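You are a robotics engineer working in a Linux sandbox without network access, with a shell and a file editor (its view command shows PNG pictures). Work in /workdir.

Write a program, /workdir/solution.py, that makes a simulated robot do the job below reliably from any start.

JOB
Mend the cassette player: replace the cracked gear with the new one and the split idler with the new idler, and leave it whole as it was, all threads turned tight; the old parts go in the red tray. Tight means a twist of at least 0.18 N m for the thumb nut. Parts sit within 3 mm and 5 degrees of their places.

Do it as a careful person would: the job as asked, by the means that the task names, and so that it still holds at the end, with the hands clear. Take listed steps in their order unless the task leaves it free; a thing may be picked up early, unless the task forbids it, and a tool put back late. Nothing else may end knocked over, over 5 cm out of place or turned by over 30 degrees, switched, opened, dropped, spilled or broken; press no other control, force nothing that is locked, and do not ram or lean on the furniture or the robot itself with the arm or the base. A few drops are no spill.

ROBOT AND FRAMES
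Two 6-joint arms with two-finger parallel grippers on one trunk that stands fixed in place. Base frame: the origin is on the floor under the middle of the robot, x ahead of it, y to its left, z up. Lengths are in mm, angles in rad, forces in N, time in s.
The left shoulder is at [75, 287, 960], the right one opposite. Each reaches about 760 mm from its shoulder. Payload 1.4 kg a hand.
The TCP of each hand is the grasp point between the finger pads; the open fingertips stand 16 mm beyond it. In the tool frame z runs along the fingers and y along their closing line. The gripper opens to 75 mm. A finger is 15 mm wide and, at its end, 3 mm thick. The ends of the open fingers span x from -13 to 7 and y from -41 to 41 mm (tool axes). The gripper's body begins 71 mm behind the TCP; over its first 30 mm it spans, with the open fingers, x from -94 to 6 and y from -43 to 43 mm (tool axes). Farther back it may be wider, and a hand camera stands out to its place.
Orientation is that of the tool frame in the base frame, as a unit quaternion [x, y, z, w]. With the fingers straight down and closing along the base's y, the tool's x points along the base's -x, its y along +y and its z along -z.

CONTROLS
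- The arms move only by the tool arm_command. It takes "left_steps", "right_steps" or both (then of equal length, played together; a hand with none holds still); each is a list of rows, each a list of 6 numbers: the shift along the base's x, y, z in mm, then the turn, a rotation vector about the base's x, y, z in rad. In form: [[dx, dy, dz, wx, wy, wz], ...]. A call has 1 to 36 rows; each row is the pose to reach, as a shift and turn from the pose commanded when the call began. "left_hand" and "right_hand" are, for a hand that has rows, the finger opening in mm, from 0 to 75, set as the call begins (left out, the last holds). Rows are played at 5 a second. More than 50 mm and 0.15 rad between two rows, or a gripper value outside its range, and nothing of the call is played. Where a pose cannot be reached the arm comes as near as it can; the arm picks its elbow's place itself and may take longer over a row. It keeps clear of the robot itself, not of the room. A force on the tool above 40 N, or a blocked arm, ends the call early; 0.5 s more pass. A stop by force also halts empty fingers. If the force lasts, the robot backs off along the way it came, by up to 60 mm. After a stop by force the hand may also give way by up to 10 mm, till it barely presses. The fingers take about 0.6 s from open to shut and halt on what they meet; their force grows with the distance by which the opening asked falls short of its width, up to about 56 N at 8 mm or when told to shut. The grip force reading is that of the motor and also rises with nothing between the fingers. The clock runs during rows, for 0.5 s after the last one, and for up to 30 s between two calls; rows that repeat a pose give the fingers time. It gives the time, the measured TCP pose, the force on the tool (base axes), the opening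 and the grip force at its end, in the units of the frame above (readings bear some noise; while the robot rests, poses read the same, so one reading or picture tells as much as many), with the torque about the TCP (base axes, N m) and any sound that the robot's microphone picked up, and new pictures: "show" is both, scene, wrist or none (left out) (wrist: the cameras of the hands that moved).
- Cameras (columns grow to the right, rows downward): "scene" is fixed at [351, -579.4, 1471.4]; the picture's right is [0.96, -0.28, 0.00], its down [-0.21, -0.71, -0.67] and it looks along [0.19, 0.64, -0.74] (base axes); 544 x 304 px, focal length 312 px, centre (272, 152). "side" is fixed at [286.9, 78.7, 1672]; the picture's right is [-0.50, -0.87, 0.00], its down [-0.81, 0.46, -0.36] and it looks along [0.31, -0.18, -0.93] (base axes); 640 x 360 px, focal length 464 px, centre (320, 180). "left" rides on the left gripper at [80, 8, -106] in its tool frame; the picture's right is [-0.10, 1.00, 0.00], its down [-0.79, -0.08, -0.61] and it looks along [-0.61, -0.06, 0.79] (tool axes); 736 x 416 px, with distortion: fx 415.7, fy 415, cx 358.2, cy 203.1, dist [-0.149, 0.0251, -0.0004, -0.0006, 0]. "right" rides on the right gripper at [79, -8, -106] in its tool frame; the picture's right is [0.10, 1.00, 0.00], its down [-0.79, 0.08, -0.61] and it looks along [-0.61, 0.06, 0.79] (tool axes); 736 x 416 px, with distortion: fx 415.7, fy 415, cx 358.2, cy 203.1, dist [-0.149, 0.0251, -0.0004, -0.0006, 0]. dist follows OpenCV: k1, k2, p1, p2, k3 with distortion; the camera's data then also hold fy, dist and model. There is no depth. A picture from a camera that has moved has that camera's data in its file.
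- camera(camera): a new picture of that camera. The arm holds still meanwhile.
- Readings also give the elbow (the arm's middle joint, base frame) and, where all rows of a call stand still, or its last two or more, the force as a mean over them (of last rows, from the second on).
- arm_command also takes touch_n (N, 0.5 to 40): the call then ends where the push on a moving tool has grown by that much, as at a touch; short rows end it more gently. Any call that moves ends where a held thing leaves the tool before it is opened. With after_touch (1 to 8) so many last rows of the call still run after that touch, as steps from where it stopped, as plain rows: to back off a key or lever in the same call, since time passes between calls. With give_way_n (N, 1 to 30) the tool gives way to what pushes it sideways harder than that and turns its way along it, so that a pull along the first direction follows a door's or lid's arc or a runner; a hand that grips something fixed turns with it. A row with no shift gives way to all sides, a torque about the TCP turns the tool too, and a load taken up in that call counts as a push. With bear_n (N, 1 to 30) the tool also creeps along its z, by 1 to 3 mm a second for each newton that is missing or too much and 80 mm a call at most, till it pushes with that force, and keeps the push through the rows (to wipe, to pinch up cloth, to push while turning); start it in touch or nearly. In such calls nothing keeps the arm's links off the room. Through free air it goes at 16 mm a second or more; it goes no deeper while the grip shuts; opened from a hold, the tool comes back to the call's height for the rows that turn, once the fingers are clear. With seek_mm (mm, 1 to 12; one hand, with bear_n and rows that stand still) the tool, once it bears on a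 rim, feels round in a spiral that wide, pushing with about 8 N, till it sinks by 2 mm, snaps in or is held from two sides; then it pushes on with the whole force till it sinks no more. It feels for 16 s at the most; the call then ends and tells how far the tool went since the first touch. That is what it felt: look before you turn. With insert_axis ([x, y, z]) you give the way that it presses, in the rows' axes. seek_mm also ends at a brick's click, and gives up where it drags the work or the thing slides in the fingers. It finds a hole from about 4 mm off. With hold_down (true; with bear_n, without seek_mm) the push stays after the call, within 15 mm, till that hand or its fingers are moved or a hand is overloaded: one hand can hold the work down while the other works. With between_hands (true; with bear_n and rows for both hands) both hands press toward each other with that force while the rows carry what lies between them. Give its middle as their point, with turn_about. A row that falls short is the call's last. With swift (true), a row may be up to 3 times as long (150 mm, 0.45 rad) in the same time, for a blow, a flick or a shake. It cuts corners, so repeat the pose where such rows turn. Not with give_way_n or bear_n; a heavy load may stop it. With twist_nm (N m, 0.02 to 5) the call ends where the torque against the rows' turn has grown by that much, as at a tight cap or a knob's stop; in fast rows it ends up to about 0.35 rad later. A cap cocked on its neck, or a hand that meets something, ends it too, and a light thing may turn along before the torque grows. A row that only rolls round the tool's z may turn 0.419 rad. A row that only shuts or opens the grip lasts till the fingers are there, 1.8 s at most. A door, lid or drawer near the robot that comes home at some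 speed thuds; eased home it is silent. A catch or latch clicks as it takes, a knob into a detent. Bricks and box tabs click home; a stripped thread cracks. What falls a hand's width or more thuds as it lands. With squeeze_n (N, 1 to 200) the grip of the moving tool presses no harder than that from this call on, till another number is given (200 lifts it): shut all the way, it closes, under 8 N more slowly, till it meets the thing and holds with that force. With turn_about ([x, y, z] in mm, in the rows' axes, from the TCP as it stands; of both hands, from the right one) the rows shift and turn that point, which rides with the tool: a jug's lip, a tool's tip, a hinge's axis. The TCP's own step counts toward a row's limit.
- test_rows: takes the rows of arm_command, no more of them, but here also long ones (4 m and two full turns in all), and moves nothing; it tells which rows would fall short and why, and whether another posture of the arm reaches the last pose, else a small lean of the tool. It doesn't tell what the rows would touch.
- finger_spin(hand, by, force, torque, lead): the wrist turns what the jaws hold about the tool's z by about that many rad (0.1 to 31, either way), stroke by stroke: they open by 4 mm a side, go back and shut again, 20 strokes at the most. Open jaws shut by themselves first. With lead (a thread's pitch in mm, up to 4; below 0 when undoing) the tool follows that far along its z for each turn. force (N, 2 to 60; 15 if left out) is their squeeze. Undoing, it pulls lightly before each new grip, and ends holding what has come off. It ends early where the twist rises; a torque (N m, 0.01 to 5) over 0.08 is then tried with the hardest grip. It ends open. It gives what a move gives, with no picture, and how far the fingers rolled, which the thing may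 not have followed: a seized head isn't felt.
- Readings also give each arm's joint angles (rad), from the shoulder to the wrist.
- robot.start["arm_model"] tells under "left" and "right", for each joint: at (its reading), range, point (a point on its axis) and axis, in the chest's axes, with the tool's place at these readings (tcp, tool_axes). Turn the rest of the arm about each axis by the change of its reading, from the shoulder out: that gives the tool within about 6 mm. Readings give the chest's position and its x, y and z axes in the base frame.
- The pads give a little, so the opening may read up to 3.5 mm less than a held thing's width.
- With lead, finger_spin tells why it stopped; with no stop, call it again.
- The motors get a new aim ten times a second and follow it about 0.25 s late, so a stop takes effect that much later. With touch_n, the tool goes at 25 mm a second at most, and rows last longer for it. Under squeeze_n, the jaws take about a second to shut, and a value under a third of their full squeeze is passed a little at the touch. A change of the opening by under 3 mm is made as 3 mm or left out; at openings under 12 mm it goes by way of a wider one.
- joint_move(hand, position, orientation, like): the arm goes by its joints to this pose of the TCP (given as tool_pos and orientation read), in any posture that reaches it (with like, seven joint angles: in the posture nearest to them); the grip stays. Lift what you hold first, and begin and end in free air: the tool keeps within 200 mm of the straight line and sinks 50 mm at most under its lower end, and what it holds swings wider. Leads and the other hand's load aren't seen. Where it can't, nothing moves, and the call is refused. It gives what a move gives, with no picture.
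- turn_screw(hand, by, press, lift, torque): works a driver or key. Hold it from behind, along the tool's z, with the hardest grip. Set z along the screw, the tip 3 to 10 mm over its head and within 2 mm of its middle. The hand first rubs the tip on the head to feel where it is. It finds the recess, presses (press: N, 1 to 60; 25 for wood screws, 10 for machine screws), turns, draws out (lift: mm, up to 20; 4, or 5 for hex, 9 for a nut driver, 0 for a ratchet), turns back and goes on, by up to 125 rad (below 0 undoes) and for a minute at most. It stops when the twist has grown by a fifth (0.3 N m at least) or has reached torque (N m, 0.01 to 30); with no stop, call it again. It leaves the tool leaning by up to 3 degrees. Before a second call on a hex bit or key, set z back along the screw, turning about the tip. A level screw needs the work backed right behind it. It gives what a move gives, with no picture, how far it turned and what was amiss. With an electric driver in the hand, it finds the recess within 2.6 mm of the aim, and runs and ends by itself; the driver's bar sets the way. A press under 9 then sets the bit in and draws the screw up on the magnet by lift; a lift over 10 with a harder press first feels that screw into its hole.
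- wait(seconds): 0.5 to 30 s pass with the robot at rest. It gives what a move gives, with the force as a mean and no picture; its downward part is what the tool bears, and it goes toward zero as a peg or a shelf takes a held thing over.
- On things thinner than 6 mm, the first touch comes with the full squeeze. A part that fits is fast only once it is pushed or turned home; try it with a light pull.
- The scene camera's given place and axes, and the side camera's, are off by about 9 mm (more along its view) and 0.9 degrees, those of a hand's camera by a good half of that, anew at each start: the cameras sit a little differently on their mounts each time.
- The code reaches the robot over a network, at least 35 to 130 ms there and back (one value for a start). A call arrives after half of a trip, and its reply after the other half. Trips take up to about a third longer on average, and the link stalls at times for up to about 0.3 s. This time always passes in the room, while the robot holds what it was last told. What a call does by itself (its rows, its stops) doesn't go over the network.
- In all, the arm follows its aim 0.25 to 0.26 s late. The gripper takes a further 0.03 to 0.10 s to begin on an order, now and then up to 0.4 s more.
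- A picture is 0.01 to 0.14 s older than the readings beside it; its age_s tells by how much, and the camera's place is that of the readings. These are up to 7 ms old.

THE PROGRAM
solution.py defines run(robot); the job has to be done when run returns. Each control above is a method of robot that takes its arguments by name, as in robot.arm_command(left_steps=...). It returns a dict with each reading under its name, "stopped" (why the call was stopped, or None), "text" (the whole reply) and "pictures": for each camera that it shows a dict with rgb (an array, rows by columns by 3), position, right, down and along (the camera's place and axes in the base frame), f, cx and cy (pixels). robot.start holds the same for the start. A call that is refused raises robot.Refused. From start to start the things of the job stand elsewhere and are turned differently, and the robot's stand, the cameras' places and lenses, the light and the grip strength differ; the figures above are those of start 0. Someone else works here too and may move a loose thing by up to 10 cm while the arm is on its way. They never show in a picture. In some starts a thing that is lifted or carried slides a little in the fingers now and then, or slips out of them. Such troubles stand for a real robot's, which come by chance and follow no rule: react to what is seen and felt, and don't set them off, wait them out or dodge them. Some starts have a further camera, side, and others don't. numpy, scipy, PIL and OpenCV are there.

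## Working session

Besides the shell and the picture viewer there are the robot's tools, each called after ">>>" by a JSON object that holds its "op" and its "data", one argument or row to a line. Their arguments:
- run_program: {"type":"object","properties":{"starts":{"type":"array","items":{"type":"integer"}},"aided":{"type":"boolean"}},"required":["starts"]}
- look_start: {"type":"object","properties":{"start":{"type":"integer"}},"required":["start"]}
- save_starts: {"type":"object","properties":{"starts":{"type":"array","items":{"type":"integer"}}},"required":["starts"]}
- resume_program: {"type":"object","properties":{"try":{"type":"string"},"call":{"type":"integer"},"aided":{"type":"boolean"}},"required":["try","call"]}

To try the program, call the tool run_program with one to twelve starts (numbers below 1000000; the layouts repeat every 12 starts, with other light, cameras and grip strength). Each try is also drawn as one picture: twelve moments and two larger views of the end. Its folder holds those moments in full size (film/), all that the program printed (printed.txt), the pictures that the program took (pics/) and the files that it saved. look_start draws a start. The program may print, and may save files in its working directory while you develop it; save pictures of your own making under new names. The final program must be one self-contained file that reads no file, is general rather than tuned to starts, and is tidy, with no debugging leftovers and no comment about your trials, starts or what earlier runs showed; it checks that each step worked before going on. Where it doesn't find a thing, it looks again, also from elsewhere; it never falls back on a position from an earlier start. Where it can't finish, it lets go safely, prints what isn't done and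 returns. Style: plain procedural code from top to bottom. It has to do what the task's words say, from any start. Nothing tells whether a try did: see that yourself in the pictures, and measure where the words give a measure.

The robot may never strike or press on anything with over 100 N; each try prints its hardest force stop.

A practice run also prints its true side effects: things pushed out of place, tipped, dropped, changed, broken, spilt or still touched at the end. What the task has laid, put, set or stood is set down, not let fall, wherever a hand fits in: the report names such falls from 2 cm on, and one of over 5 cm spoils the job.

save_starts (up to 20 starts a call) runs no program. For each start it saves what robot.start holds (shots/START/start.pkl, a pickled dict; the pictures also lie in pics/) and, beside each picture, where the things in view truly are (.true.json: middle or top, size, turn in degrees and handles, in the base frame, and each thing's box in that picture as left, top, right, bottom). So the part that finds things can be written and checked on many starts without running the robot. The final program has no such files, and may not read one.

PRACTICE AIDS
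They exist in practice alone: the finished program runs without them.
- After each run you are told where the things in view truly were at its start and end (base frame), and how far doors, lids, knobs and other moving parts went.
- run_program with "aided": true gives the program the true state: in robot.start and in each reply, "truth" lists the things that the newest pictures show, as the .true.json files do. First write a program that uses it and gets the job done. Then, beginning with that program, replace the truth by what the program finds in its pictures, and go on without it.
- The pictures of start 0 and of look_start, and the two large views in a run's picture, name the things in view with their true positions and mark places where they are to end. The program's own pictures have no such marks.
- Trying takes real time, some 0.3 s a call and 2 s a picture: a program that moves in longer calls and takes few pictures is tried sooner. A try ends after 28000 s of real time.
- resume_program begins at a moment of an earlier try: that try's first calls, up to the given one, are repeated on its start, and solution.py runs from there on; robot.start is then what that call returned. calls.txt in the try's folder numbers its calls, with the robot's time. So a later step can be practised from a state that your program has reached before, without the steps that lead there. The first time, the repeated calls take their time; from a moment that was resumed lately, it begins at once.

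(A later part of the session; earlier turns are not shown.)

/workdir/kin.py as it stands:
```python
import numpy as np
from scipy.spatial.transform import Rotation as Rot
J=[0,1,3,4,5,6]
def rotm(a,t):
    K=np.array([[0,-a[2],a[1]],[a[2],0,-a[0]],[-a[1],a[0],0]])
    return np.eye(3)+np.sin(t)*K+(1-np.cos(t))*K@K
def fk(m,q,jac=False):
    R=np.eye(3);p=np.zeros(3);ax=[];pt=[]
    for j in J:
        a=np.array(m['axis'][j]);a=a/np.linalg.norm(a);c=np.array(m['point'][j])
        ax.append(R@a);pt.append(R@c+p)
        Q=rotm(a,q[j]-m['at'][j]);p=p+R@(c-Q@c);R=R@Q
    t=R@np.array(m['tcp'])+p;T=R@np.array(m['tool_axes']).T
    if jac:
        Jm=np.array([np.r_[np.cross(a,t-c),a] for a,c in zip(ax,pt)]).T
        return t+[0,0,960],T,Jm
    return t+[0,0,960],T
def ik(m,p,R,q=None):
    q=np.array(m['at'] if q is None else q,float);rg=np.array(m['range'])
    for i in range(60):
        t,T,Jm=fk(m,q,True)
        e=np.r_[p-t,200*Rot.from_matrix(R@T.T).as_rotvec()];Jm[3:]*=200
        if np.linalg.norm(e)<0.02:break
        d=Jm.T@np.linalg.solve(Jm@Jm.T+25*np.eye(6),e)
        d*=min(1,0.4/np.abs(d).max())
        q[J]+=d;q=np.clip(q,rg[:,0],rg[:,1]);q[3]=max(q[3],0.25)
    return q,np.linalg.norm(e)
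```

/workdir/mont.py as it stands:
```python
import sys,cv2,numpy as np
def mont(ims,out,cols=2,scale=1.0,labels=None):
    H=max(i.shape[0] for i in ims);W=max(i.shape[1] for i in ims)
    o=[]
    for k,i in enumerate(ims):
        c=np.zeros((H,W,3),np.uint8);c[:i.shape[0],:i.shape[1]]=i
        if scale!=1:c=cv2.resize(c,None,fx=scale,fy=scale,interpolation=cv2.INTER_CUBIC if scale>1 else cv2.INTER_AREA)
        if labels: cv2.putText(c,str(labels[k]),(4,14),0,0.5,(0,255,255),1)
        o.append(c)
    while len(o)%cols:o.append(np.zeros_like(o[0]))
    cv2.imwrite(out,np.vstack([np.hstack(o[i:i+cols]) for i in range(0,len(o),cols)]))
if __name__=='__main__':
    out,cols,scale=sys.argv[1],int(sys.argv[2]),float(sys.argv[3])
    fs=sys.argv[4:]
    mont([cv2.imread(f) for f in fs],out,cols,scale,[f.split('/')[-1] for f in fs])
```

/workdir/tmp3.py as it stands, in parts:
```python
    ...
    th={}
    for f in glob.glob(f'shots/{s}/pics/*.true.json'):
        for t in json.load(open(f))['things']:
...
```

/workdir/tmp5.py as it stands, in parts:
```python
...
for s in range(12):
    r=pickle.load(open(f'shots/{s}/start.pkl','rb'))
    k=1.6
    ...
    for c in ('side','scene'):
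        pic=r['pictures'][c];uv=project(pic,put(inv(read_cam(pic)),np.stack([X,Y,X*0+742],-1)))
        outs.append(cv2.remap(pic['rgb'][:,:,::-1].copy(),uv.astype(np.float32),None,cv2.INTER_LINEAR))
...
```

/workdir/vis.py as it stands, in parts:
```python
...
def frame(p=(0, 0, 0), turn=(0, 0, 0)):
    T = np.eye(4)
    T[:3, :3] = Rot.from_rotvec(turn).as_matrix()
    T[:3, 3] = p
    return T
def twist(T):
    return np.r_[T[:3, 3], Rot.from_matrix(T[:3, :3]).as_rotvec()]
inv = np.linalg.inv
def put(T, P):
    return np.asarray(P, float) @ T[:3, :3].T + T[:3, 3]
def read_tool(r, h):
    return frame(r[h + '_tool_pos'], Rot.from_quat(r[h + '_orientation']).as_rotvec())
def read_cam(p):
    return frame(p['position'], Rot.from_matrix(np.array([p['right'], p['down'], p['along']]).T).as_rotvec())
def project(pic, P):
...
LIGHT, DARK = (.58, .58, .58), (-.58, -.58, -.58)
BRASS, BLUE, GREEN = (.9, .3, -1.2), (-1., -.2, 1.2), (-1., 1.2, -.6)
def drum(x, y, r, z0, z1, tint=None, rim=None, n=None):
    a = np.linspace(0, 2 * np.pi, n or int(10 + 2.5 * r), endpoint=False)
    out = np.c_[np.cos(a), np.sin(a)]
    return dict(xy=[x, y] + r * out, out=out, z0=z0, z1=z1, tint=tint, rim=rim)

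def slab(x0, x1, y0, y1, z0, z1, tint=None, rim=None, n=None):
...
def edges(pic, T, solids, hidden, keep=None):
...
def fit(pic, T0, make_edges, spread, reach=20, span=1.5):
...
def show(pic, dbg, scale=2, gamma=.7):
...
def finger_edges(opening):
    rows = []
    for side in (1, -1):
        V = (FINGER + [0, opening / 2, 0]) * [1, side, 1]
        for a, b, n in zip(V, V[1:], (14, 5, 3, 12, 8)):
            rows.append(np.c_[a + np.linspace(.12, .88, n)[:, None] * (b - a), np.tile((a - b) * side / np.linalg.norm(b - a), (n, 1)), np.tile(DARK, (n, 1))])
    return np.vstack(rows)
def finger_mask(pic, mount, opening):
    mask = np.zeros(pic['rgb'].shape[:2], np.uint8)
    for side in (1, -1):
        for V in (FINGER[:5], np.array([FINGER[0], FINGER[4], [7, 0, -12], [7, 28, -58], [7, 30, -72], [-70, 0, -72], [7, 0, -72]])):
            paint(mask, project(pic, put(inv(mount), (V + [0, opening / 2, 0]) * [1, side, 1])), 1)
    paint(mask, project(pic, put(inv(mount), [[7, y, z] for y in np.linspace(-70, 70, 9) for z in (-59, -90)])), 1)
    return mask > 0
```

View /workdir/v/a.png

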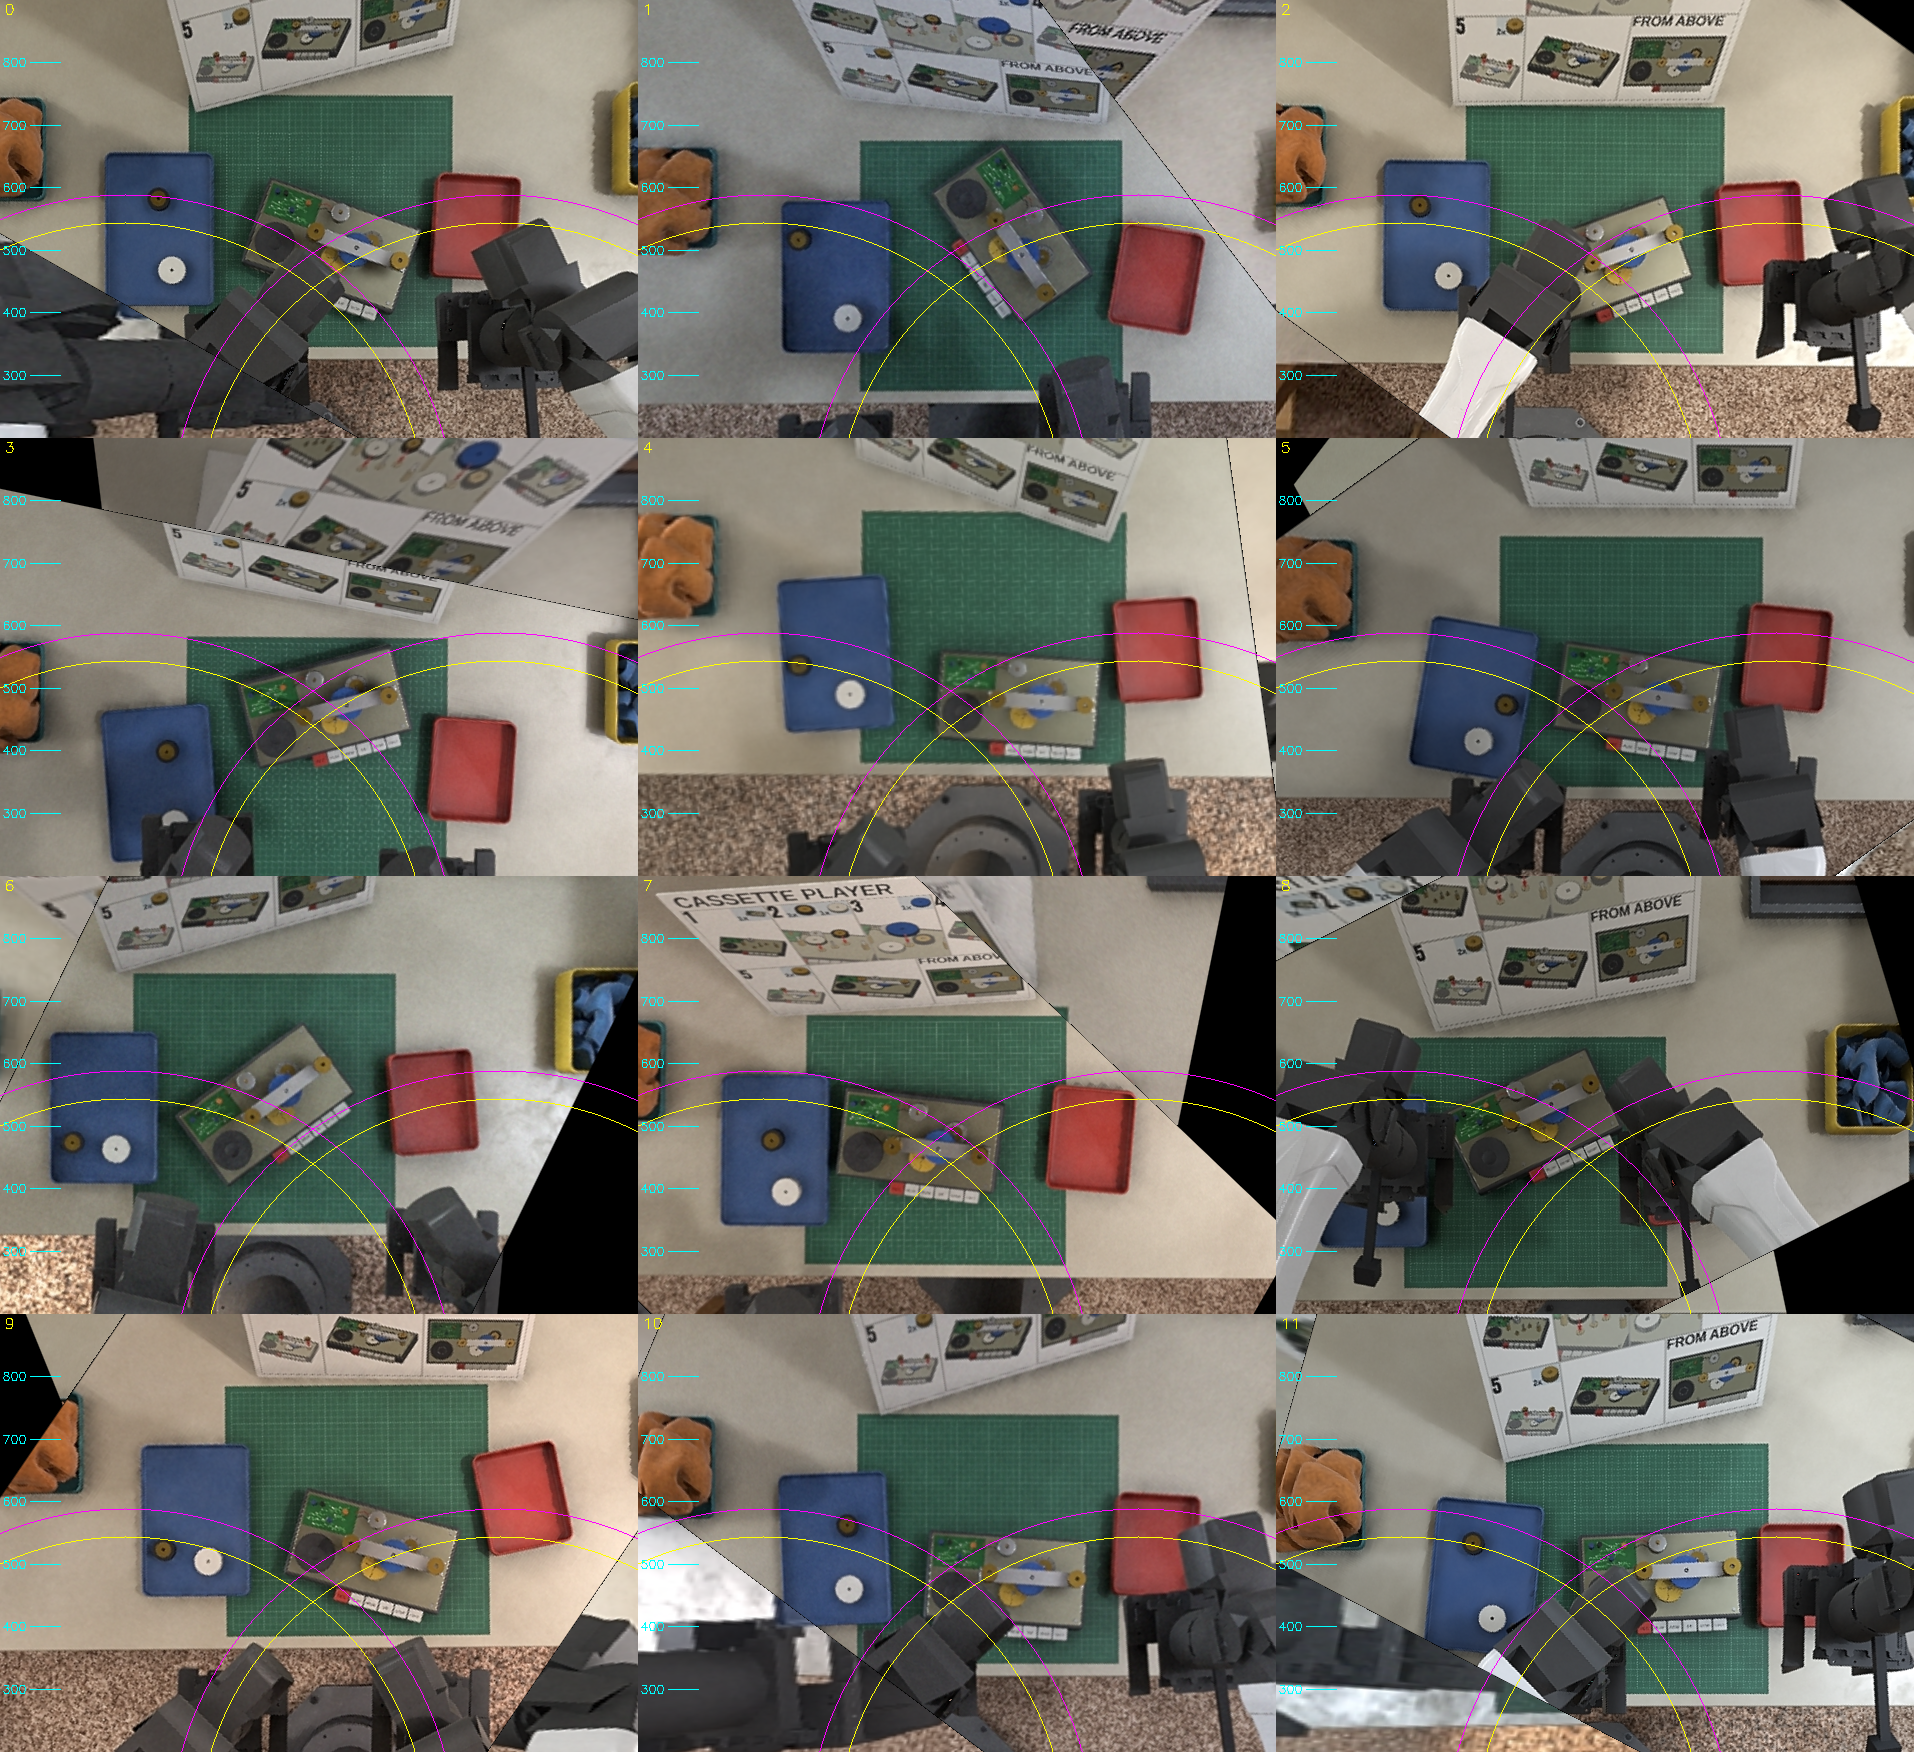

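```bash
cd /workdir; cat > tmp6.py <<'E'
import pickle,re,numpy as np
from kin import *
from vis import *
np.set_printoptions(precision=1,suppress=True,linewidth=170)
st,log=pickle.load(open('runs/004_start10/log.pkl','rb'))
m=st['arm_model']['right']
qp=None
for l in open('runs/004_start10/printed.txt'):
    g=re.match(r'(\d+) right cmd \[(.*?)\] err \[(.*?)\] \[(.*?)\]',l)
    if not g:continue
    i=int(g[1]);p=np.array(g[2].split(),float);e=np.radians(np.array(g[4].split(),float))
    r=log[i];R=(Rot.from_rotvec(e).inv()*Rot.from_quat(r['right_orientation'])).as_matrix()
    q=np.array(r['right_joint angles']);qc,_=ik(m,p,R,q)
    if qp is not None and (i<30 or 42<=i<=89):print(i,'moved',(qc-qp)[J]*1000,' err mrad',(q-qc)[J]*1000)
    qp=qc
E
python3 tmp6.py
```

```text
6 moved [-250.6  381.7 -322.5  -59.1   -0.   349.4]  err mrad [ 4.  -3.6 -1.   5.9  3.3 -4.1]
7 moved [ 0.  -0.2  0.3 -0.2  0.1  0.1]  err mrad [  4.    1.6 -11.2   8.2   3.2  -0.2]
8 moved [-0.   0.  -0.1  0.1 -0.1 -0. ]  err mrad [  6.    1.5 -10.1   3.1   3.3  -0.2]
9 moved [ 0.   0.1 -0.2  0.1  0.1 -0. ]  err mrad [  4.    4.4 -10.    6.    2.2   2.8]
11 moved [ 721.8 -260.8  345.8  -85.2    0.   121.7]  err mrad [  2.2  -2.8   7.2 -10.9  -1.8  -3.9]
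12 moved [  68.1   91.3  -85.2  -78.4  -80.3 -703.5]  err mrad [ 2.1 -2.1 -3.6  5.6  6.5  3.6]
13 moved [  186.5   690.1 -1161.6   482.5   189.6   472.4]  err mrad [ -17.4 -193.2  293.   -25.9  -20.1  -53.8]
14 moved [  -17.7  -537.2  1065.   -452.6   -14.3 -1007.1]  err mrad [-1.7  4.  -4.   9.7  1.2  6.3]
15 moved [  67.   161.3 -419.   199.5 -109.8  834.8]  err mrad [ -3.7   4.7 -16.    9.2   8.1  -6.5]
16 moved [-265.5 -139.   303.2 -137.8  -77.4 1223.9]  err mrad [ 3.8  7.7 -5.2 10.   5.5  1.5]
17 moved [  160.1   -92.2   141.8  -165.9    53.6 -1191.2]  err mrad [  0.7   8.9 -11.1  11.8  -1.1   5.7]
18 moved [ -26.   109.2 -267.5  257.7  170.8 1480.4]  err mrad [  0.7   6.7 -22.6  16.1  -4.9  -3.7]
19 moved [  -64.    -24.8   125.3  -157.7   -20.  -1202.5]  err mrad [ 3.7 10.5 -8.9 13.9  6.1 10.8]
20 moved [-46.8  25.7 -35.3  93.6 -10.  428.2]  err mrad [ 4.5 -1.2 -6.6  5.3  8.1  1.6]
21 moved [  21.2  161.6 -321.5  139.6 -218.2 -416.1]  err mrad [ -2.7   4.2 -20.   10.6   8.3   3.6]
22 moved [ 140.6 -197.5  374.6 -198.    78.3 -843.9]  err mrad [-0.4  1.7 -0.6  4.6 -1.   6.5]
23 moved [ -88.4  106.6  -98.9   24.   -49.4 1904.1]  err mrad [  1.   12.1 -12.7  13.6   1.4  -7.6]
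24 moved [  34.5  129.6 -336.7  240.6  150.5  -70.5]  err mrad [-3.5 -2.5 -7.9  3.1 -6.1  4. ]
25 moved [-101.4 -244.9  519.8 -348.1 -102.8 -464.7]  err mrad [ 1.9  3.4 -5.7 11.1  6.8  5.7]
26 moved [  275.     80.9  -264.5   295.2   128.7 -1128.4]  err mrad [ -3.   14.5 -20.3   8.9   0.1   7. ]
27 moved [ -97.   152.9 -191.7   16.1  -35.9 1063.8]  err mrad [ 1.9  4.6  8.4 -0.2  3.9 -2.7]
28 moved [-133.4 -396.1  597.3 -325.7  -33.2  546. ]  err mrad [-0.6 11.7 -8.9  9.5  2.1 -4.8]
29 moved [  216.4   359.3  -579.2   296.8   -36.6 -1932.7]  err mrad [ -1.    1.5 -10.7   4.7  -1.3   7.9]
42 moved [ 115.6  212.7 -382.1  249.7   53.4  186.7]  err mrad [-2.5  0.1 -8.   4.5 -4.8 -2.7]
43 moved [ 12.3 -81.5 150.6 -69.   -0.   12.3]  err mrad [ -1.8  18.6 -22.6  19.4  -4.8  -1. ]
44 moved [ 13.  -69.9 126.  -56.2  -0.1  13. ]  err mrad [ -2.9  18.5 -22.6  16.6  -4.7  -2. ]
45 moved [ -13.    69.8 -125.9   56.1    0.1  -13. ]  err mrad [ 5.2 -7.4 -1.7 -1.5 -4.8  6. ]
46 moved [ 28.4  35.1 -64.3  29.1   0.   28.4]  err mrad [ -2.2   2.5 -20.4  13.4  -4.8  -1.4]
47 moved [-28.3 -35.1  64.4 -29.2   0.  -28.3]  err mrad [  3.2  20.7 -25.8  22.6  -4.8   3.9]
48 moved [-29.1 -31.   56.2 -25.3  -0.1 -29.2]  err mrad [  0.3  14.6 -18.9  18.8  -4.7   4.2]
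49 moved [ 29.1  31.  -56.2  25.2   0.   29.2]  err mrad [ -3.8  -0.3 -16.8   8.6  -4.7  -3. ]
50 moved [ -0.   -5.7 -49.2  55.    0.   -0. ]  err mrad [ -3.8   3.4 -13.5   6.6  -4.8  -3. ]
51 moved [  0.    5.8  49.1 -54.8  -0.    0. ]  err mrad [-3.8 -0.4  0.4  8.4 -4.7 -3.1]
52 moved [  0.    9.6  42.4 -52.1   0.1  -0. ]  err mrad [ -0.8  -5.  -11.   13.5  -4.8   0.9]
53 moved [ -0.   -9.7 -42.2  51.9  -0.   -0. ]  err mrad [ -0.8   4.7 -13.9  10.6  -4.8   1. ]
54 moved [-32.3 -48.4  85.8 -75.  -92.6 -30.6]  err mrad [  2.5  11.1 -15.7  15.6   3.9   5.6]
55 moved [ 32.3  48.4 -85.9  75.   92.7  30.6]  err mrad [-0.8 -5.3 -8.8  5.6 -3.8 -1. ]
56 moved [ 31.2  59.  -99.8  84.1  90.1  33.2]  err mrad [ 2.  -9.3  8.  -7.5 -0.9 -1.2]
57 moved [-31.2 -59.   99.9 -84.2 -90.2 -33.2]  err mrad [  3.2  15.8 -14.   12.7   5.3   3. ]
58 moved [ -13.4  138.5 -236.9  190.5  -39.1  -15.2]  err mrad [  4.6  -2.8 -11.    7.3   6.4   4.2]
59 moved [  13.5 -138.5  236.9 -190.4   39.2   15.3]  err mrad [ -1.8  16.7 -16.9  12.7  -1.8   1. ]
60 moved [  14.7 -111.3  186.9 -166.5   41.7   12.8]  err mrad [-2.5  6.  -3.8  4.1 -1.5  2.2]
61 moved [ -14.7  111.2 -186.7  166.4  -41.7  -12.9]  err mrad [ 3.2 -7.2 -0.  -1.2  7.2  6. ]
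62 moved [  9.2   1.7  -3.1   1.4   0.  -90.8]  err mrad [-1.  -6.9  0.1  0.4  5.2  4.8]
63 moved [-9.2 -1.7  3.  -1.4 -0.1 90.8]  err mrad [ 3.2 -0.2 -5.   3.7  5.2  3. ]
64 moved [-9.1 -3.7  6.8 -3.  -0.1 90.9]  err mrad [  3.3   6.5 -18.8  11.7   3.3  -0.9]
65 moved [  9.1   3.9  -7.    3.1   0.1 -90.9]  err mrad [ -1.8   6.7 -22.8  15.6   3.2   3.9]
66 moved [-0.4  2.5 -4.5  2.1  0.  -0.4]  err mrad [ -1.4   4.2 -18.2  13.5   3.2   4.4]
67 moved [-0.4  2.5 -4.5  2.1  0.  -0.4]  err mrad [ -1.    1.7 -13.7  11.4   3.2   4.8]
68 moved [-0.5  2.6 -4.7  2.1 -0.1 -0.5]  err mrad [ -0.5   2.1 -16.   13.3   3.3   5.2]
69 moved [-0.4  2.5 -4.5  2.1  0.  -0.4]  err mrad [ -2.1   1.6 -14.4  11.2   3.3   5.7]
70 moved [-0.4  2.5 -4.6  2.1 -0.  -0.4]  err mrad [ -1.7  -0.9 -11.8   9.1   3.3   5.1]
71 moved [-0.4  2.6 -4.8  2.1  0.  -0.4]  err mrad [  0.7   3.5 -21.   14.    3.3   6.5]
72 moved [-0.4  2.6 -4.7  2.1  0.  -0.4]  err mrad [ -0.9   7.9 -23.3  14.8   3.3   5.9]
73 moved [-0.4  2.4 -4.5  2.   0.  -0.4]  err mrad [ -0.5   5.5 -20.8  12.9   3.2   6.3]
74 moved [-0.4  2.6 -4.8  2.2 -0.  -0.5]  err mrad [ -0.1   4.8 -21.   12.7   3.2   4.8]
75 moved [-0.4  2.7 -5.   2.4 -0.  -0.4]  err mrad [  0.4   2.1 -16.   12.3   3.3   5.2]
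76 moved [-0.4  2.6 -4.9  2.2  0.  -0.4]  err mrad [  0.8   4.5 -18.2  13.1   3.3   5.6]
77 moved [-0.4  2.7 -5.   2.2 -0.  -0.4]  err mrad [ -0.8   6.8 -21.2  12.9   3.3   4. ]
78 moved [ 0.4 -2.7  4.9 -2.2 -0.   0.4]  err mrad [ -1.2   9.5 -25.1  15.1   3.3   3.6]
79 moved [ 0.4 -2.7  5.  -2.3 -0.   0.4]  err mrad [ -1.6  12.2 -18.1  14.4   3.3   3.2]
80 moved [ 0.4 -2.6  4.8 -2.2 -0.   0.4]  err mrad [ -0.   14.8 -23.   16.7   3.3   2.9]
81 moved [ 0.4 -2.6  4.8 -2.2  0.1  0.4]  err mrad [ 1.5  9.5 -7.8  5.9  3.2  2.4]
82 moved [ 0.4 -2.6  4.7 -2.1 -0.   0.4]  err mrad [-0.9  8.1 -7.5 10.   3.3  2. ]
83 moved [ 0.4 -2.6  4.7 -2.1 -0.   0.4]  err mrad [ -1.3  10.6 -12.3  12.2   3.3   1.6]
84 moved [ 0.4 -2.6  4.7 -2.1 -0.   0.4]  err mrad [ -1.7  13.2 -17.   14.3   3.3   1.2]
85 moved [ 0.4 -2.6  4.7 -2.2  0.   0.4]  err mrad [ -0.1  15.8 -21.7  16.5   3.3   2.8]
86 moved [ 0.4 -2.5  4.7 -2.1  0.   0.4]  err mrad [ -0.6  15.3 -16.4  11.6   3.3   2.4]
87 moved [ 0.4 -2.5  4.5 -2.  -0.   0.4]  err mrad [ -1.   11.8 -11.9  11.6   3.3   1.9]
88 moved [ 0.4 -2.5  4.6 -2.1 -0.   0.4]  err mrad [ -1.4  14.3 -16.5  13.7   3.3   1.5]
89 moved [ 0.4 -2.5  4.6 -2.1 -0.   0.4]  err mrad [ -1.8  13.8 -14.1  10.8   3.3   1.1]
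```

```bash
cd /workdir; cat > solution.py <<'E'
import numpy as np, pickle, time
from scipy.spatial.transform import Rotation as Rot
np.set_printoptions(precision=1,suppress=True,linewidth=170)
def down(yaw, pitch=0.0):
    return Rot.from_euler('z', yaw) * Rot.from_euler('y', -pitch) * Rot.from_quat([0, 1, 0, 0])
def run(robot):
    S = {'r': robot.start}
    def err(p, R):
        r = S['r']
        return np.r_[p - np.array(r['right_tool_pos']), (R * Rot.from_quat(r['right_orientation']).inv()).as_rotvec()]
    def rows(rs):
        S['r'] = robot.arm_command(right_steps=[list(x) for x in rs])
    def line(d):
        n = int(max(1, np.ceil(np.linalg.norm(d[:3]) / 30), np.ceil(np.linalg.norm(d[3:]) / 0.12)))
        rows([d * (i + 1) / n for i in range(n)])
    rng = np.random.default_rng(1)
    R = down(0.0)
    P = np.array([490, -330, 820.])
    line(err(P + [-40, 0, 40], R))
    def dither(d, amp, n):
        out = []
        for i in range(n):
            a = amp * (1 - i / n) * (-1) ** i
            out.append(d + a * np.array([0.6, 0.6, 1, 0.004, 0, 0.002]))
        return out + [d]
    for name in ('g1', 'g.6', 'g1hold', 'dither', 'g.35'):
        res = []
        for k in range(6):
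            p = P + rng.uniform(-15, 15, 3)
            line(err(p, R)); tr = []
            for it in range(7):
                e = err(p, R); tr.append([np.hypot(*e[:2]), abs(e[2]), np.degrees(np.linalg.norm(e[3:]))])
                if name == 'g1': rows([e])
                if name == 'g.6': rows([e * .6])
                if name == 'g.35': rows([e * .35])
                if name == 'g1hold': rows([e * .8] * 4)
                if name == 'dither': rows(dither(e * .8, 4, 6))
            res.append(tr)
        res = np.array(res)
        print(name, 'xy', np.round(np.sqrt((res[:, :, 0] ** 2).mean(0)), 2).tolist(), 'z', np.sqrt((res[:, :, 1] ** 2).mean(0)), 'deg', np.round(np.sqrt((res[:, :, 2] ** 2).mean(0)), 2).tolist(), S['r']['t'])
    for step, g in ((1.0, .6), (2, .6), (1.0, 1), (0.5, .5)):
        res = []
        for k in range(3):
            p = P + rng.uniform(-15, 15, 3)
            line(err(p + [0, 0, 10], R)); line(err(p, R)); tr = []
            for it in range(12):
                e = err(p, R) * g; e[2] = -step; rows([e]); e = err(p, R); tr.append(e[:3])
            tr = np.array(tr); print('descent', step, g, 'x', tr[:, 0], 'y', tr[:, 1], 'dz', -np.diff(tr[:, 2]))
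    for k in range(3):
        line(np.array([20, 10, -10, 0, 0, 0.]) * (-1) ** k)
        for it in range(4):
            print(S['r']['right_tool_pos'], S['r']['right_joint angles'], S['r']['t']); S['r'] = robot.wait(seconds=0.7)
E
```

```text
(no output)
```

>>> {"op": "run_program", "data": {
  "starts": [10]
}}

```text
start 10: the program ran to its end; ended at 412 s after 424 calls; force stops 0; side effects: none; picture: runs/006_start10/film.png
truly, at the start (base frame, mm): cassette player middle [461.0, -96.0, 776.0], turned -94.0 degrees; gear middle [457.0, 150.0, 748.0], turned -88.0 degrees; idler middle [558.0, 154.0, 748.0], turned -137.0 degrees; reel wheel middle [468.0, -131.0, 782.0], turned -94.0 degrees; bridge bar middle [468.0, -131.0, 797.0], turned -94.0 degrees; thumb nut middle [472.0, -66.0, 808.0], turned -94.0 degrees; thumb nut middle [463.0, -196.0, 808.0], turned -94.0 degrees; cracked gear middle [447.0, -106.0, 777.0], turned -94.0 degrees; split idler middle [487.0, -153.0, 777.0], turned -94.0 degrees; deck scrap top [526.0, -333.0, 744.0], turned -93.0 degrees; blue tray middle [521.0, 173.0, 746.0], turned -88.0 degrees; red tray middle [526.0, -333.0, 752.0], turned -93.0 degrees
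truly, at the end (base frame, mm): cassette player middle [461.0, -96.0, 776.0], turned -94.0 degrees; gear middle [457.0, 150.0, 748.0], turned -88.0 degrees; idler middle [558.0, 154.0, 748.0], turned -137.0 degrees; reel wheel middle [468.0, -131.0, 782.0], turned -94.0 degrees; bridge bar middle [468.0, -131.0, 797.0], turned -94.0 degrees; thumb nut middle [472.0, -66.0, 808.0], turned -94.0 degrees; thumb nut middle [463.0, -196.0, 808.0], turned -94.0 degrees; cracked gear middle [447.0, -106.0, 777.0], turned -94.0 degrees; split idler middle [487.0, -153.0, 777.0], turned -94.0 degrees; deck scrap top [526.0, -333.0, 744.0], turned -93.0 degrees; red tray middle [526.0, -333.0, 752.0], turned -93.0 degrees; yellow tub middle [660.0, -592.0, 762.0], turned -90.0 degrees; blue tray middle [521.0, 173.0, 746.0], turned -88.0 degrees; leaflet middle [889.0, -71.0, 873.0], turned -73.0 degrees
1.2  1.6  1.6  0.2] y [ 0.3  0.3 -0.6 -0.9  0.9  0.6  1.1  0.4 -0.2  0.1 -0.9 -0.4] dz [ 0.7 -1.6 -5.5  0.3 -0.1 -2.7 -1.2 -1.5 -5.8 -0.7 -1.9]
descent 2 0.6 x [-1.1 -2.2  0.2  1.  -0.8 -0.1  1.   0.9 -1.7 -1.9  0.1  0.3] y [ 1.1  1.   1.  -0.3 -0.3 -0.5 -0.2 -0.1 -0.7  0.6  0.1  0.7] dz [-0.  -2.5 -1.8 -1.9 -1.4 -2.6 -2.  -2.6 -0.5 -2.  -1.2]
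descent 1.0 1 x [-2.2  2.1  1.6 -0.9  0.1 -1.  -0.1 -0.   0.2 -0.9 -0.2 -1.7] y [-1.3  1.5  0.2  1.2  0.2 -0.3 -0.  -0.4  0.5  0.1 -0.6  1.4] dz [-4.9 -0.9 -1.   1.6  0.1 -0.4 -0.8 -0.8 -0.2 -1.4 -0.9]
descent 1.0 1 x [ 0.2  0.3 -0.3  0.5  0.4  0.1 -0.2 -0.6 -2.   1.7  0.1 -0. ] y [ 0.4 -0.1 -1.7  0.3 -0.1  0.9 -0.3  0.6 -1.3  0.4  0.4 -0.4] dz [-0.7 -1.9 -0.9 -0.2 -2.6  0.1 -0.8 -1.  -2.8 -1.  -0.1]
descent 1.0 1 x [-0.8 -0.8 -0.6  1.1  0.3 -0.2  0.7 -0.6 -1.   2.9 -2.1  0.9] y [ 0.1  0.1  0.6  0.6  0.3  0.1 -0.2  0.6  0.1 -0.7  0.4  0.5] dz [-0.  -0.2 -1.9 -0.5 -0.3 -2.  -1.2  0.2 -4.8  3.1 -2.5]
descent 0.5 0.5 x [ 1.8  0.7  0.4  0.4  1.  -0.6 -2.1 -1.6  0.4  0.7  0.1  0. ] y [-0.4 -1.4 -1.2 -1.2 -0.1  0.6  0.6  0.4  0.9 -0.4 -0.1 -0.8] dz [-0.3 -0.1  0.1  0.1  0.8  0.1 -0.1 -1.  -2.5  0.3 -2.1]
descent 0.5 0.5 x [-0.   0.2 -0.7 -1.5  0.5  0.8  1.  -0.6 -0.4 -1.2 -1.5 -0. ] y [-0.   1.3  0.5 -0.3  0.1 -0.3  0.6 -0.7 -0.2  0.1 -0.2 -0.6] dz [-0.5  0.5  0.2 -2.7 -0.1  0.3  0.1 -0.5 -0.6 -0.  -1.7]
descent 0.5 0.5 x [-1.4 -1.1 -2.1  1.1  0.3 -0.6 -0.3  0.7  0.5  0.4  0.3 -0.6] y [ 0.4  0.5  0.7  1.2  1.1  0.1  0.3  0.2 -0.1  0.1  0.3  0.5] dz [ 0.3  0.4 -1.8 -0.1  0.3 -0.6 -1.4 -0.  -0.5  0.1 -0.7]
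[508.2, -322.0, 803.0] [-0.045, 1.023, 0.0, 1.002, 1.112, 1.571, -0.04] 395.0
[509.3, -321.9, 803.6] [-0.045, 1.023, 0.0, 1.0, 1.112, 1.571, -0.04] 396.3
[509.3, -321.9, 803.6] [-0.045, 1.025, 0.0, 0.998, 1.112, 1.571, -0.04] 397.5
[509.3, -321.9, 803.6] [-0.045, 1.025, 0.0, 0.998, 1.112, 1.571, -0.04] 398.8
[486.7, -329.2, 810.4] [-0.063, 0.932, 0.0, 1.15, 1.073, 1.571, -0.058] 400.8
[486.5, -329.0, 810.2] [-0.063, 0.932, 0.0, 1.15, 1.075, 1.571, -0.058] 402.0
[486.5, -329.1, 810.2] [-0.063, 0.932, 0.0, 1.15, 1.075, 1.571, -0.058] 403.3
[486.5, -329.1, 810.2] [-0.063, 0.932, 0.0, 1.15, 1.075, 1.571, -0.058] 404.5
[509.3, -321.8, 805.4] [-0.045, 1.019, 0.0, 1.0, 1.114, 1.571, -0.038] 406.6
[509.8, -321.9, 805.7] [-0.045, 1.021, 0.0, 0.997, 1.115, 1.571, -0.038] 407.9
[509.8, -321.9, 805.7] [-0.045, 1.021, 0.0, 0.997, 1.115, 1.571, -0.038] 409.1
[509.8, -321.8, 805.7] [-0.045, 1.021, 0.0, 0.997, 1.115, 1.571, -0.038] 410.4
```

```bash
cd /workdir; cat runs/005_start10/printed.txt | head -8
```

```text
cat: runs/005_start10/printed.txt: No such file or directory
```

```bash
cd /workdir; cat runs/006_start10/printed.txt | head -8
```

```text
g1 xy [2.21, 1.42, 1.36, 1.64, 2.19, 2.37, 0.62] z [3.8 1.3 0.4 1.7 1.4 2.5 0.7] deg [0.74, 0.35, 0.28, 0.39, 0.42, 0.62, 0.35] 40.8
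g.6 xy [2.5, 1.5, 1.01, 1.51, 1.07, 1.03, 0.76] z [2.6 2.  0.5 1.5 0.9 1.1 1.5] deg [0.52, 0.52, 0.33, 0.39, 0.28, 0.36, 0.31] 77.8
g1hold xy [1.79, 1.4, 1.24, 0.69, 1.25, 1.0, 1.12] z [3.  1.3 1.5 1.4 2.2 1.9 1.1] deg [0.46, 0.33, 0.39, 0.33, 0.3, 0.31, 0.31] 139.6
dither xy [2.53, 1.26, 1.32, 1.39, 1.47, 1.77, 1.76] z [1.8 1.6 1.4 1.  1.4 1.3 2.5] deg [0.43, 0.38, 0.33, 0.28, 0.33, 0.46, 0.47] 227.0
g.35 xy [2.18, 2.23, 1.21, 1.27, 1.06, 1.25, 1.11] z [2.4 2.1 1.1 0.9 1.  1.4 1.7] deg [0.49, 0.56, 0.37, 0.36, 0.35, 0.42, 0.41] 264.2
descent 1.0 0.6 x [-0.1  1.6 -0.1 -0.5  0.4  0.2 -0.6 -0.5  0.1 -0.4 -0.4  0.5] y [ 0.7 -0.4  0.2 -0.   0.3 -0.1 -0.4  0.1  0.2 -0.1  0.4 -0.2] dz [-3.8  0.6 -3.  -1.6 -0.4 -0.4 -0.8 -0.1  0.1 -0.4 -1.1]
descent 1.0 0.6 x [ 0.4 -1.4 -1.3  0.1  0.1  0.4  0.1 -0.3 -0.1 -0.2 -0.2 -0.4] y [ 0.9  0.5  0.1 -0.3 -0.3 -0.  -0.7  0.4  0.3 -0.2  0.2 -0.1] dz [ 2.4 -0.5 -0.8 -0.4 -0.2 -1.7  0.5 -0.9 -0.7 -0.3 -1.5]
descent 1.0 0.6 x [ 0.4  0.7  0.5 -0.8  0.4  0.3 -0.  -1.  -0.6  1.7  1.9 -0.9] y [-0.3 -1.  -0.1  0.3  0.3 -0.5 -0.8 -1.  -0.1  0.3 -0.1 -0.1] dz [-1.  -0.7 -2.1 -1.  -0.3 -0.3 -1.5 -1.8 -2.5 -0.   0.4]
```

```bash
cd /workdir; cat >> vis.py <<'E'

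def top_view(pic, cam, centre, half, grain, hidden=None, yaw=0.0):
    gx, gy = np.meshgrid(*(np.arange(-h, h + .01, grain) for h in half))
    P = put(frame(centre, [0, 0, yaw]), np.stack([gx, gy, 0 * gx], -1))
    C = put(inv(cam), P)
    uv = project(pic, C).astype(np.float32)
    clear = np.ones(pic['rgb'].shape[:2], np.uint8) if hidden is None else (~hidden).astype(np.uint8)
    seen = (cv2.remap(clear, uv, None, cv2.INTER_NEAREST) > 0) & (C[..., 2] > 20)
    blur = max(.3, .4 * grain * pic['f'] / np.linalg.norm(cam[:3, 3] - centre))
    rgb = cv2.remap(cv2.GaussianBlur(pic['rgb'].astype(np.float32), (0, 0), blur), uv, None, cv2.INTER_LINEAR, borderMode=cv2.BORDER_REPLICATE)
    return rgb, seen, P

def hues(rgb):
    r, g, b = np.moveaxis(np.asarray(rgb, np.float32), -1, 0)
    total = r + g + b + 30
    return np.stack([(r - g) / total, (b - (r + g) / 2) / total, .15 * np.log(total)], -1)

def player_sketch(grain):
    x, y = np.meshgrid(np.arange(-174, 105, grain), np.arange(-99, 85, grain))
    img = np.tile(np.float32([50, 100, 80]), x.shape + (1,))
    for x0, x1, y0, y1, colour in ((-160, 90, -70, 70, (55, 55, 60)), (-154, 84, -63, 63, (130, 127, 108)), (-151, -71, 12, 60, (45, 105, 55)), (-72, -49, -88, -70, (170, 60, 60)), (-47, 70, -88, -70, (180, 180, 180))):
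        img[(x > x0) & (x < x1) & (y > y0) & (y < y1)] = colour
    img[np.hypot(x + 119, y + 26) < 31] = 60, 60, 65
    return cv2.GaussianBlur(hues(img), (0, 0), 1.0), np.array([x[0, 0], y[0, 0]])

def spot_player(pic, cam, centre, hidden=None):
    grain = 4.0
    rgb, seen, P = top_view(pic, cam, centre, (440, 440), grain, hidden)
    view = hues(rgb)
    view[~seen] = view[seen].mean(0) if seen.any() else 0
    sketch, corner = player_sketch(grain)
    mid = (view.shape[0] - 1) / 2
    best = (-1, None)
    for deg in range(0, 360, 4):
        A = cv2.getRotationMatrix2D((mid, mid), deg, 1)
        score = cv2.matchTemplate(cv2.warpAffine(view, A, view.shape[:2], borderMode=cv2.BORDER_REPLICATE), sketch, cv2.TM_CCOEFF_NORMED)
        _, top, _, at = cv2.minMaxLoc(score)
        if top > best[0]:
            best = (top, frame(centre, [0, 0, np.radians(deg)]) @ frame([*((np.array(at) - mid) * grain - corner), -32]))
    return best

PLATE = 32.0
STEEL = (-.4, .2, 1.2)
DECK = [slab(-153.9, 83.7, -63.5, 63.4, 31.9, 31.9, LIGHT), drum(-118.8, -26, 30.9, 31.9, 36.1, DARK), slab(-150.8, -70.9, 12.1, 60, 31.9, 32.8, GREEN), drum(-39, 46.8, 13.6, 32, 46)]
DECK += [drum(x, y, 2.3, 31.9, 33.2, STEEL) for x, y in ((76.2, -57), (-75.2, -56.9), (76, 57.8))]
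DECK += [drum(x, 0, 5.8, 31.9, 53, BRASS) for x in (-65, 65)]
WORKS = [drum(x, 0, 12.6, 61, 75, BRASS) for x in (-65, 65)] + [drum(x, 0, 3.05, 75.02, 75.02, DARK) for x in (-65, 65)] + [drum(-24.1, -22, 20.8, 33, 42, BRASS), drum(0, 0, 25, 44, 51.4, BLUE), slab(-78, 78, -11, 11, 53, 61), drum(0, 0, 3.1, 61.02, 61.02, DARK), drum(20.5, 20.2, 17.5, 33, 42)]
E
cat > t_spot.py <<'E'
import pickle,json,glob,time,numpy as np
from vis import *
from mont import mont
np.set_printoptions(precision=1,suppress=True,linewidth=170)
def truth(s):
    th={}
    for f in glob.glob(f'shots/{s}/pics/*.true.json'):
        for t in json.load(open(f))['things']: th[t['name']]=t
    return th
res={};ims=[]
for s in range(32):
    r=pickle.load(open(f'shots/{s}/start.pkl','rb'));th=truth(s);c=th['reel wheel']['centre'];W=frame([c[0],c[1],740],[0,0,np.radians(th['reel wheel']['yaw'])])
    out=f'{s:2d}'
    for h in ('scene','right','left'):
        pic=r['pictures'][h];cam=read_cam(pic);hid=None
        if h!='scene':
            M0=inv(read_tool(r,h))@cam;E=finger_edges(75);M=inv(fit(pic,inv(M0),lambda T:E,[5,5,7,.006,.006,.006],reach=40)[0]);hid=finger_mask(pic,M,75);cam=read_tool(r,h)@M
        t=time.time();sc,T=spot_player(pic,cam,np.array([480,0,772.]),hid);e=twist(inv(W)@T)
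        out+=f' | {h} {sc:.2f} {e[:2]} {np.degrees(e[5]):.0f}'
        if h!='scene':
            T1,q,H,dbg=fit(pic,inv(cam)@T,lambda T:edges(pic,T,DECK+WORKS,hid),[15,15,15,.07,.07,.07],reach=24);out+=f' q{q:.2f}';res[s,h]=(M,T1,q);ims.append((q,show(pic,[dbg],1)))
    print(out,round(time.time()-t,2))
pickle.dump(res,open('spot.pkl','wb'))
ims.sort(key=lambda a:a[0]);mont([i[1] for i in ims[:36:3]],'v/a.png',3,.8,[round(i[0],2) for i in ims[:36:3]])
E
time python3 t_spot.py
```

```text
 0 | scene 0.74 [15.6 -5.2] 1 | right 0.53 [ 5.1 -6.1] -3 q0.73 | left 0.61 [25.7  4.9] -3 q0.73 0.45
 1 | scene 0.62 [ -8. -11.] -2 | right 0.49 [1.8 1. ] 102 q0.20 | left 0.45 [142.3 186.3] 102 q0.14 0.45
 2 | scene 0.73 [-23.4  11.5] -2 | right 0.58 [201.7  35.9] 54 q0.13 | left 0.70 [-18.  -16.1] -6 q0.70 0.45
 3 | scene 0.50 [-2.7  7.9] -1 | right 0.56 [ -3.1 -12.1] -1 q0.71 | left 0.60 [-21.5 -27.2] -5 q0.70 0.45
 4 | scene 0.48 [190.1 108.5] 89 | right 0.48 [174.5  98.3] 13 q0.15 | left 0.49 [20.4  6.3] 1 q0.66 0.44
 5 | scene 0.51 [ -5.1 -15.7] -2 | right 0.63 [-12.8 -12.6] 6 q0.69 | left 0.67 [-9.3 -7.9] 2 q0.76 0.44
 6 | scene 0.71 [  5.1 -10.6] -3 | right 0.61 [-10.6  -5.8] -3 q0.70 | left 0.74 [-12.7   5.4] 1 q0.78 0.45
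 7 | scene 0.64 [13.2  8.5] -0 | right 0.54 [-18.8 -27.5] -0 q0.72 | left 0.62 [17.7 -3.6] -4 q0.73 0.45
 8 | scene 0.66 [-12.5 -13.9] -2 | right 0.53 [-13.4  -6.5] -6 q0.70 | left 0.62 [0.2 7.4] 2 q0.78 0.46
 9 | scene 0.58 [-22.5 -21. ] 2 | right 0.49 [ 19.5 -26. ] 6 q0.65 | left 0.58 [5.6 3.6] -2 q0.76 0.45
10 | scene 0.64 [-9.6 -2.4] -2 | right 0.60 [-13.    1.4] -6 q0.73 | left 0.61 [ 22.1 -11.5] -2 q0.69 0.47
11 | scene 0.65 [ -7.7 -26.2] 0 | right 0.55 [-27.6  13.5] 4 q0.71 | left 0.60 [-12.6  -7. ] -4 q0.72 0.47
12 | scene 0.77 [ 3.5 -1.4] 1 | right 0.47 [ 5.3 -2.1] -3 q0.75 | left 0.59 [25.5  0.9] -3 q0.71 0.47
13 | scene 0.65 [ -8. -11.] -2 | right 0.46 [-5.4 -4.6] 98 q0.21 | left 0.49 [15.1 16.9] -6 q0.42 0.45
14 | scene 0.51 [184.8 -34.7] 74 | right 0.49 [-19.9  22.6] 2 q0.71 | left 0.63 [-18.  -16.1] -6 q0.70 0.45
15 | scene 0.73 [ 5.  -8.3] -1 | right 0.57 [ -3.1 -12.1] -1 q0.71 | left 0.65 [-21.5 -27.2] -5 q0.70 0.47
16 | scene 0.53 [-4.  29.8] 1 | right 0.48 [173.6 102.2] 13 q0.15 | left 0.50 [26.  -1.6] -3 q0.70 0.46
17 | scene 0.50 [154.   92.5] 86 | right 0.60 [-13.6  -4.6] 6 q0.73 | left 0.67 [ -9.1 -11.9] 2 q0.77 0.46
18 | scene 0.68 [-16.7   5.3] 1 | right 0.43 [-79.7 -37.9] 145 q0.22 | left 0.68 [-16.7   5.3] 1 q0.77 0.47
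19 | scene 0.68 [-2.8 36.5] -0 | right 0.59 [-14.8 -19.5] -0 q0.74 | left 0.63 [17.4 -7.6] -4 q0.72 0.46
20 | scene 0.62 [  7.2 -22.6] -2 | right 0.53 [-20.6 -17.6] -2 q0.74 | left 0.63 [0.2 7.4] 2 q0.76 0.47
21 | scene 0.71 [-10.9  -8.6] 2 | right 0.57 [ 21.8 -27.5] 2 q0.65 | left 0.61 [0.5 7.8] 2 q0.75 0.46
22 | scene 0.75 [18.4  7.1] 2 | right 0.54 [-8.6  5. ] -6 q0.73 | left 0.55 [22.2 -7.5] -2 q0.72 0.46
23 | scene 0.73 [-11.7 -22.2] 0 | right 0.53 [-11.7   5.8] 0 q0.73 | left 0.53 [-17.6 -11.1] -8 q0.77 0.46
24 | scene 0.61 [-8.5 -1.7] 1 | right 0.58 [3.5 2.6] 1 q0.69 | left 0.62 [21.7  5.1] -3 q0.72 0.45
25 | scene 0.50 [ -0.8 -35.2] -2 | right 0.49 [-2.  -0.1] 98 q0.23 | left 0.46 [145.5 186.3] 98 q0.14 0.44
26 | scene 0.52 [-3.9 -1.1] -2 | right 0.50 [185.   33.2] 54 q0.12 | left 0.70 [-17.6 -12.1] -6 q0.70 0.43
27 | scene 0.52 [ 109.  -108.7] 39 | right 0.59 [-3.  -8.1] -1 q0.72 | left 0.57 [-25.8 -30.9] -5 q0.70 0.45
28 | scene 0.48 [150.6  88.8] -79 | right 0.49 [-269.5 -208.4] 109 q0.24 | left 0.48 [11.6  1.1] 5 q0.61 0.42
29 | scene 0.65 [15.6  3.6] -2 | right 0.63 [-13.2  -8.6] 6 q0.73 | left 0.63 [-13.3  -8. ] 2 q0.74 0.42
30 | scene 0.61 [-14.2   2.4] -3 | right 0.63 [-10.8  -9.8] -3 q0.69 | left 0.59 [-12.6   1.4] 1 q0.73 0.43
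31 | scene 0.60 [  0.9 -14.5] -4 | right 0.53 [-18.8 -15.5] -0 q0.72 | left 0.65 [17.4 -7.6] -4 q0.74 0.44
real	0m43.523s
user	0m43.393s
sys	0m0.227s
```

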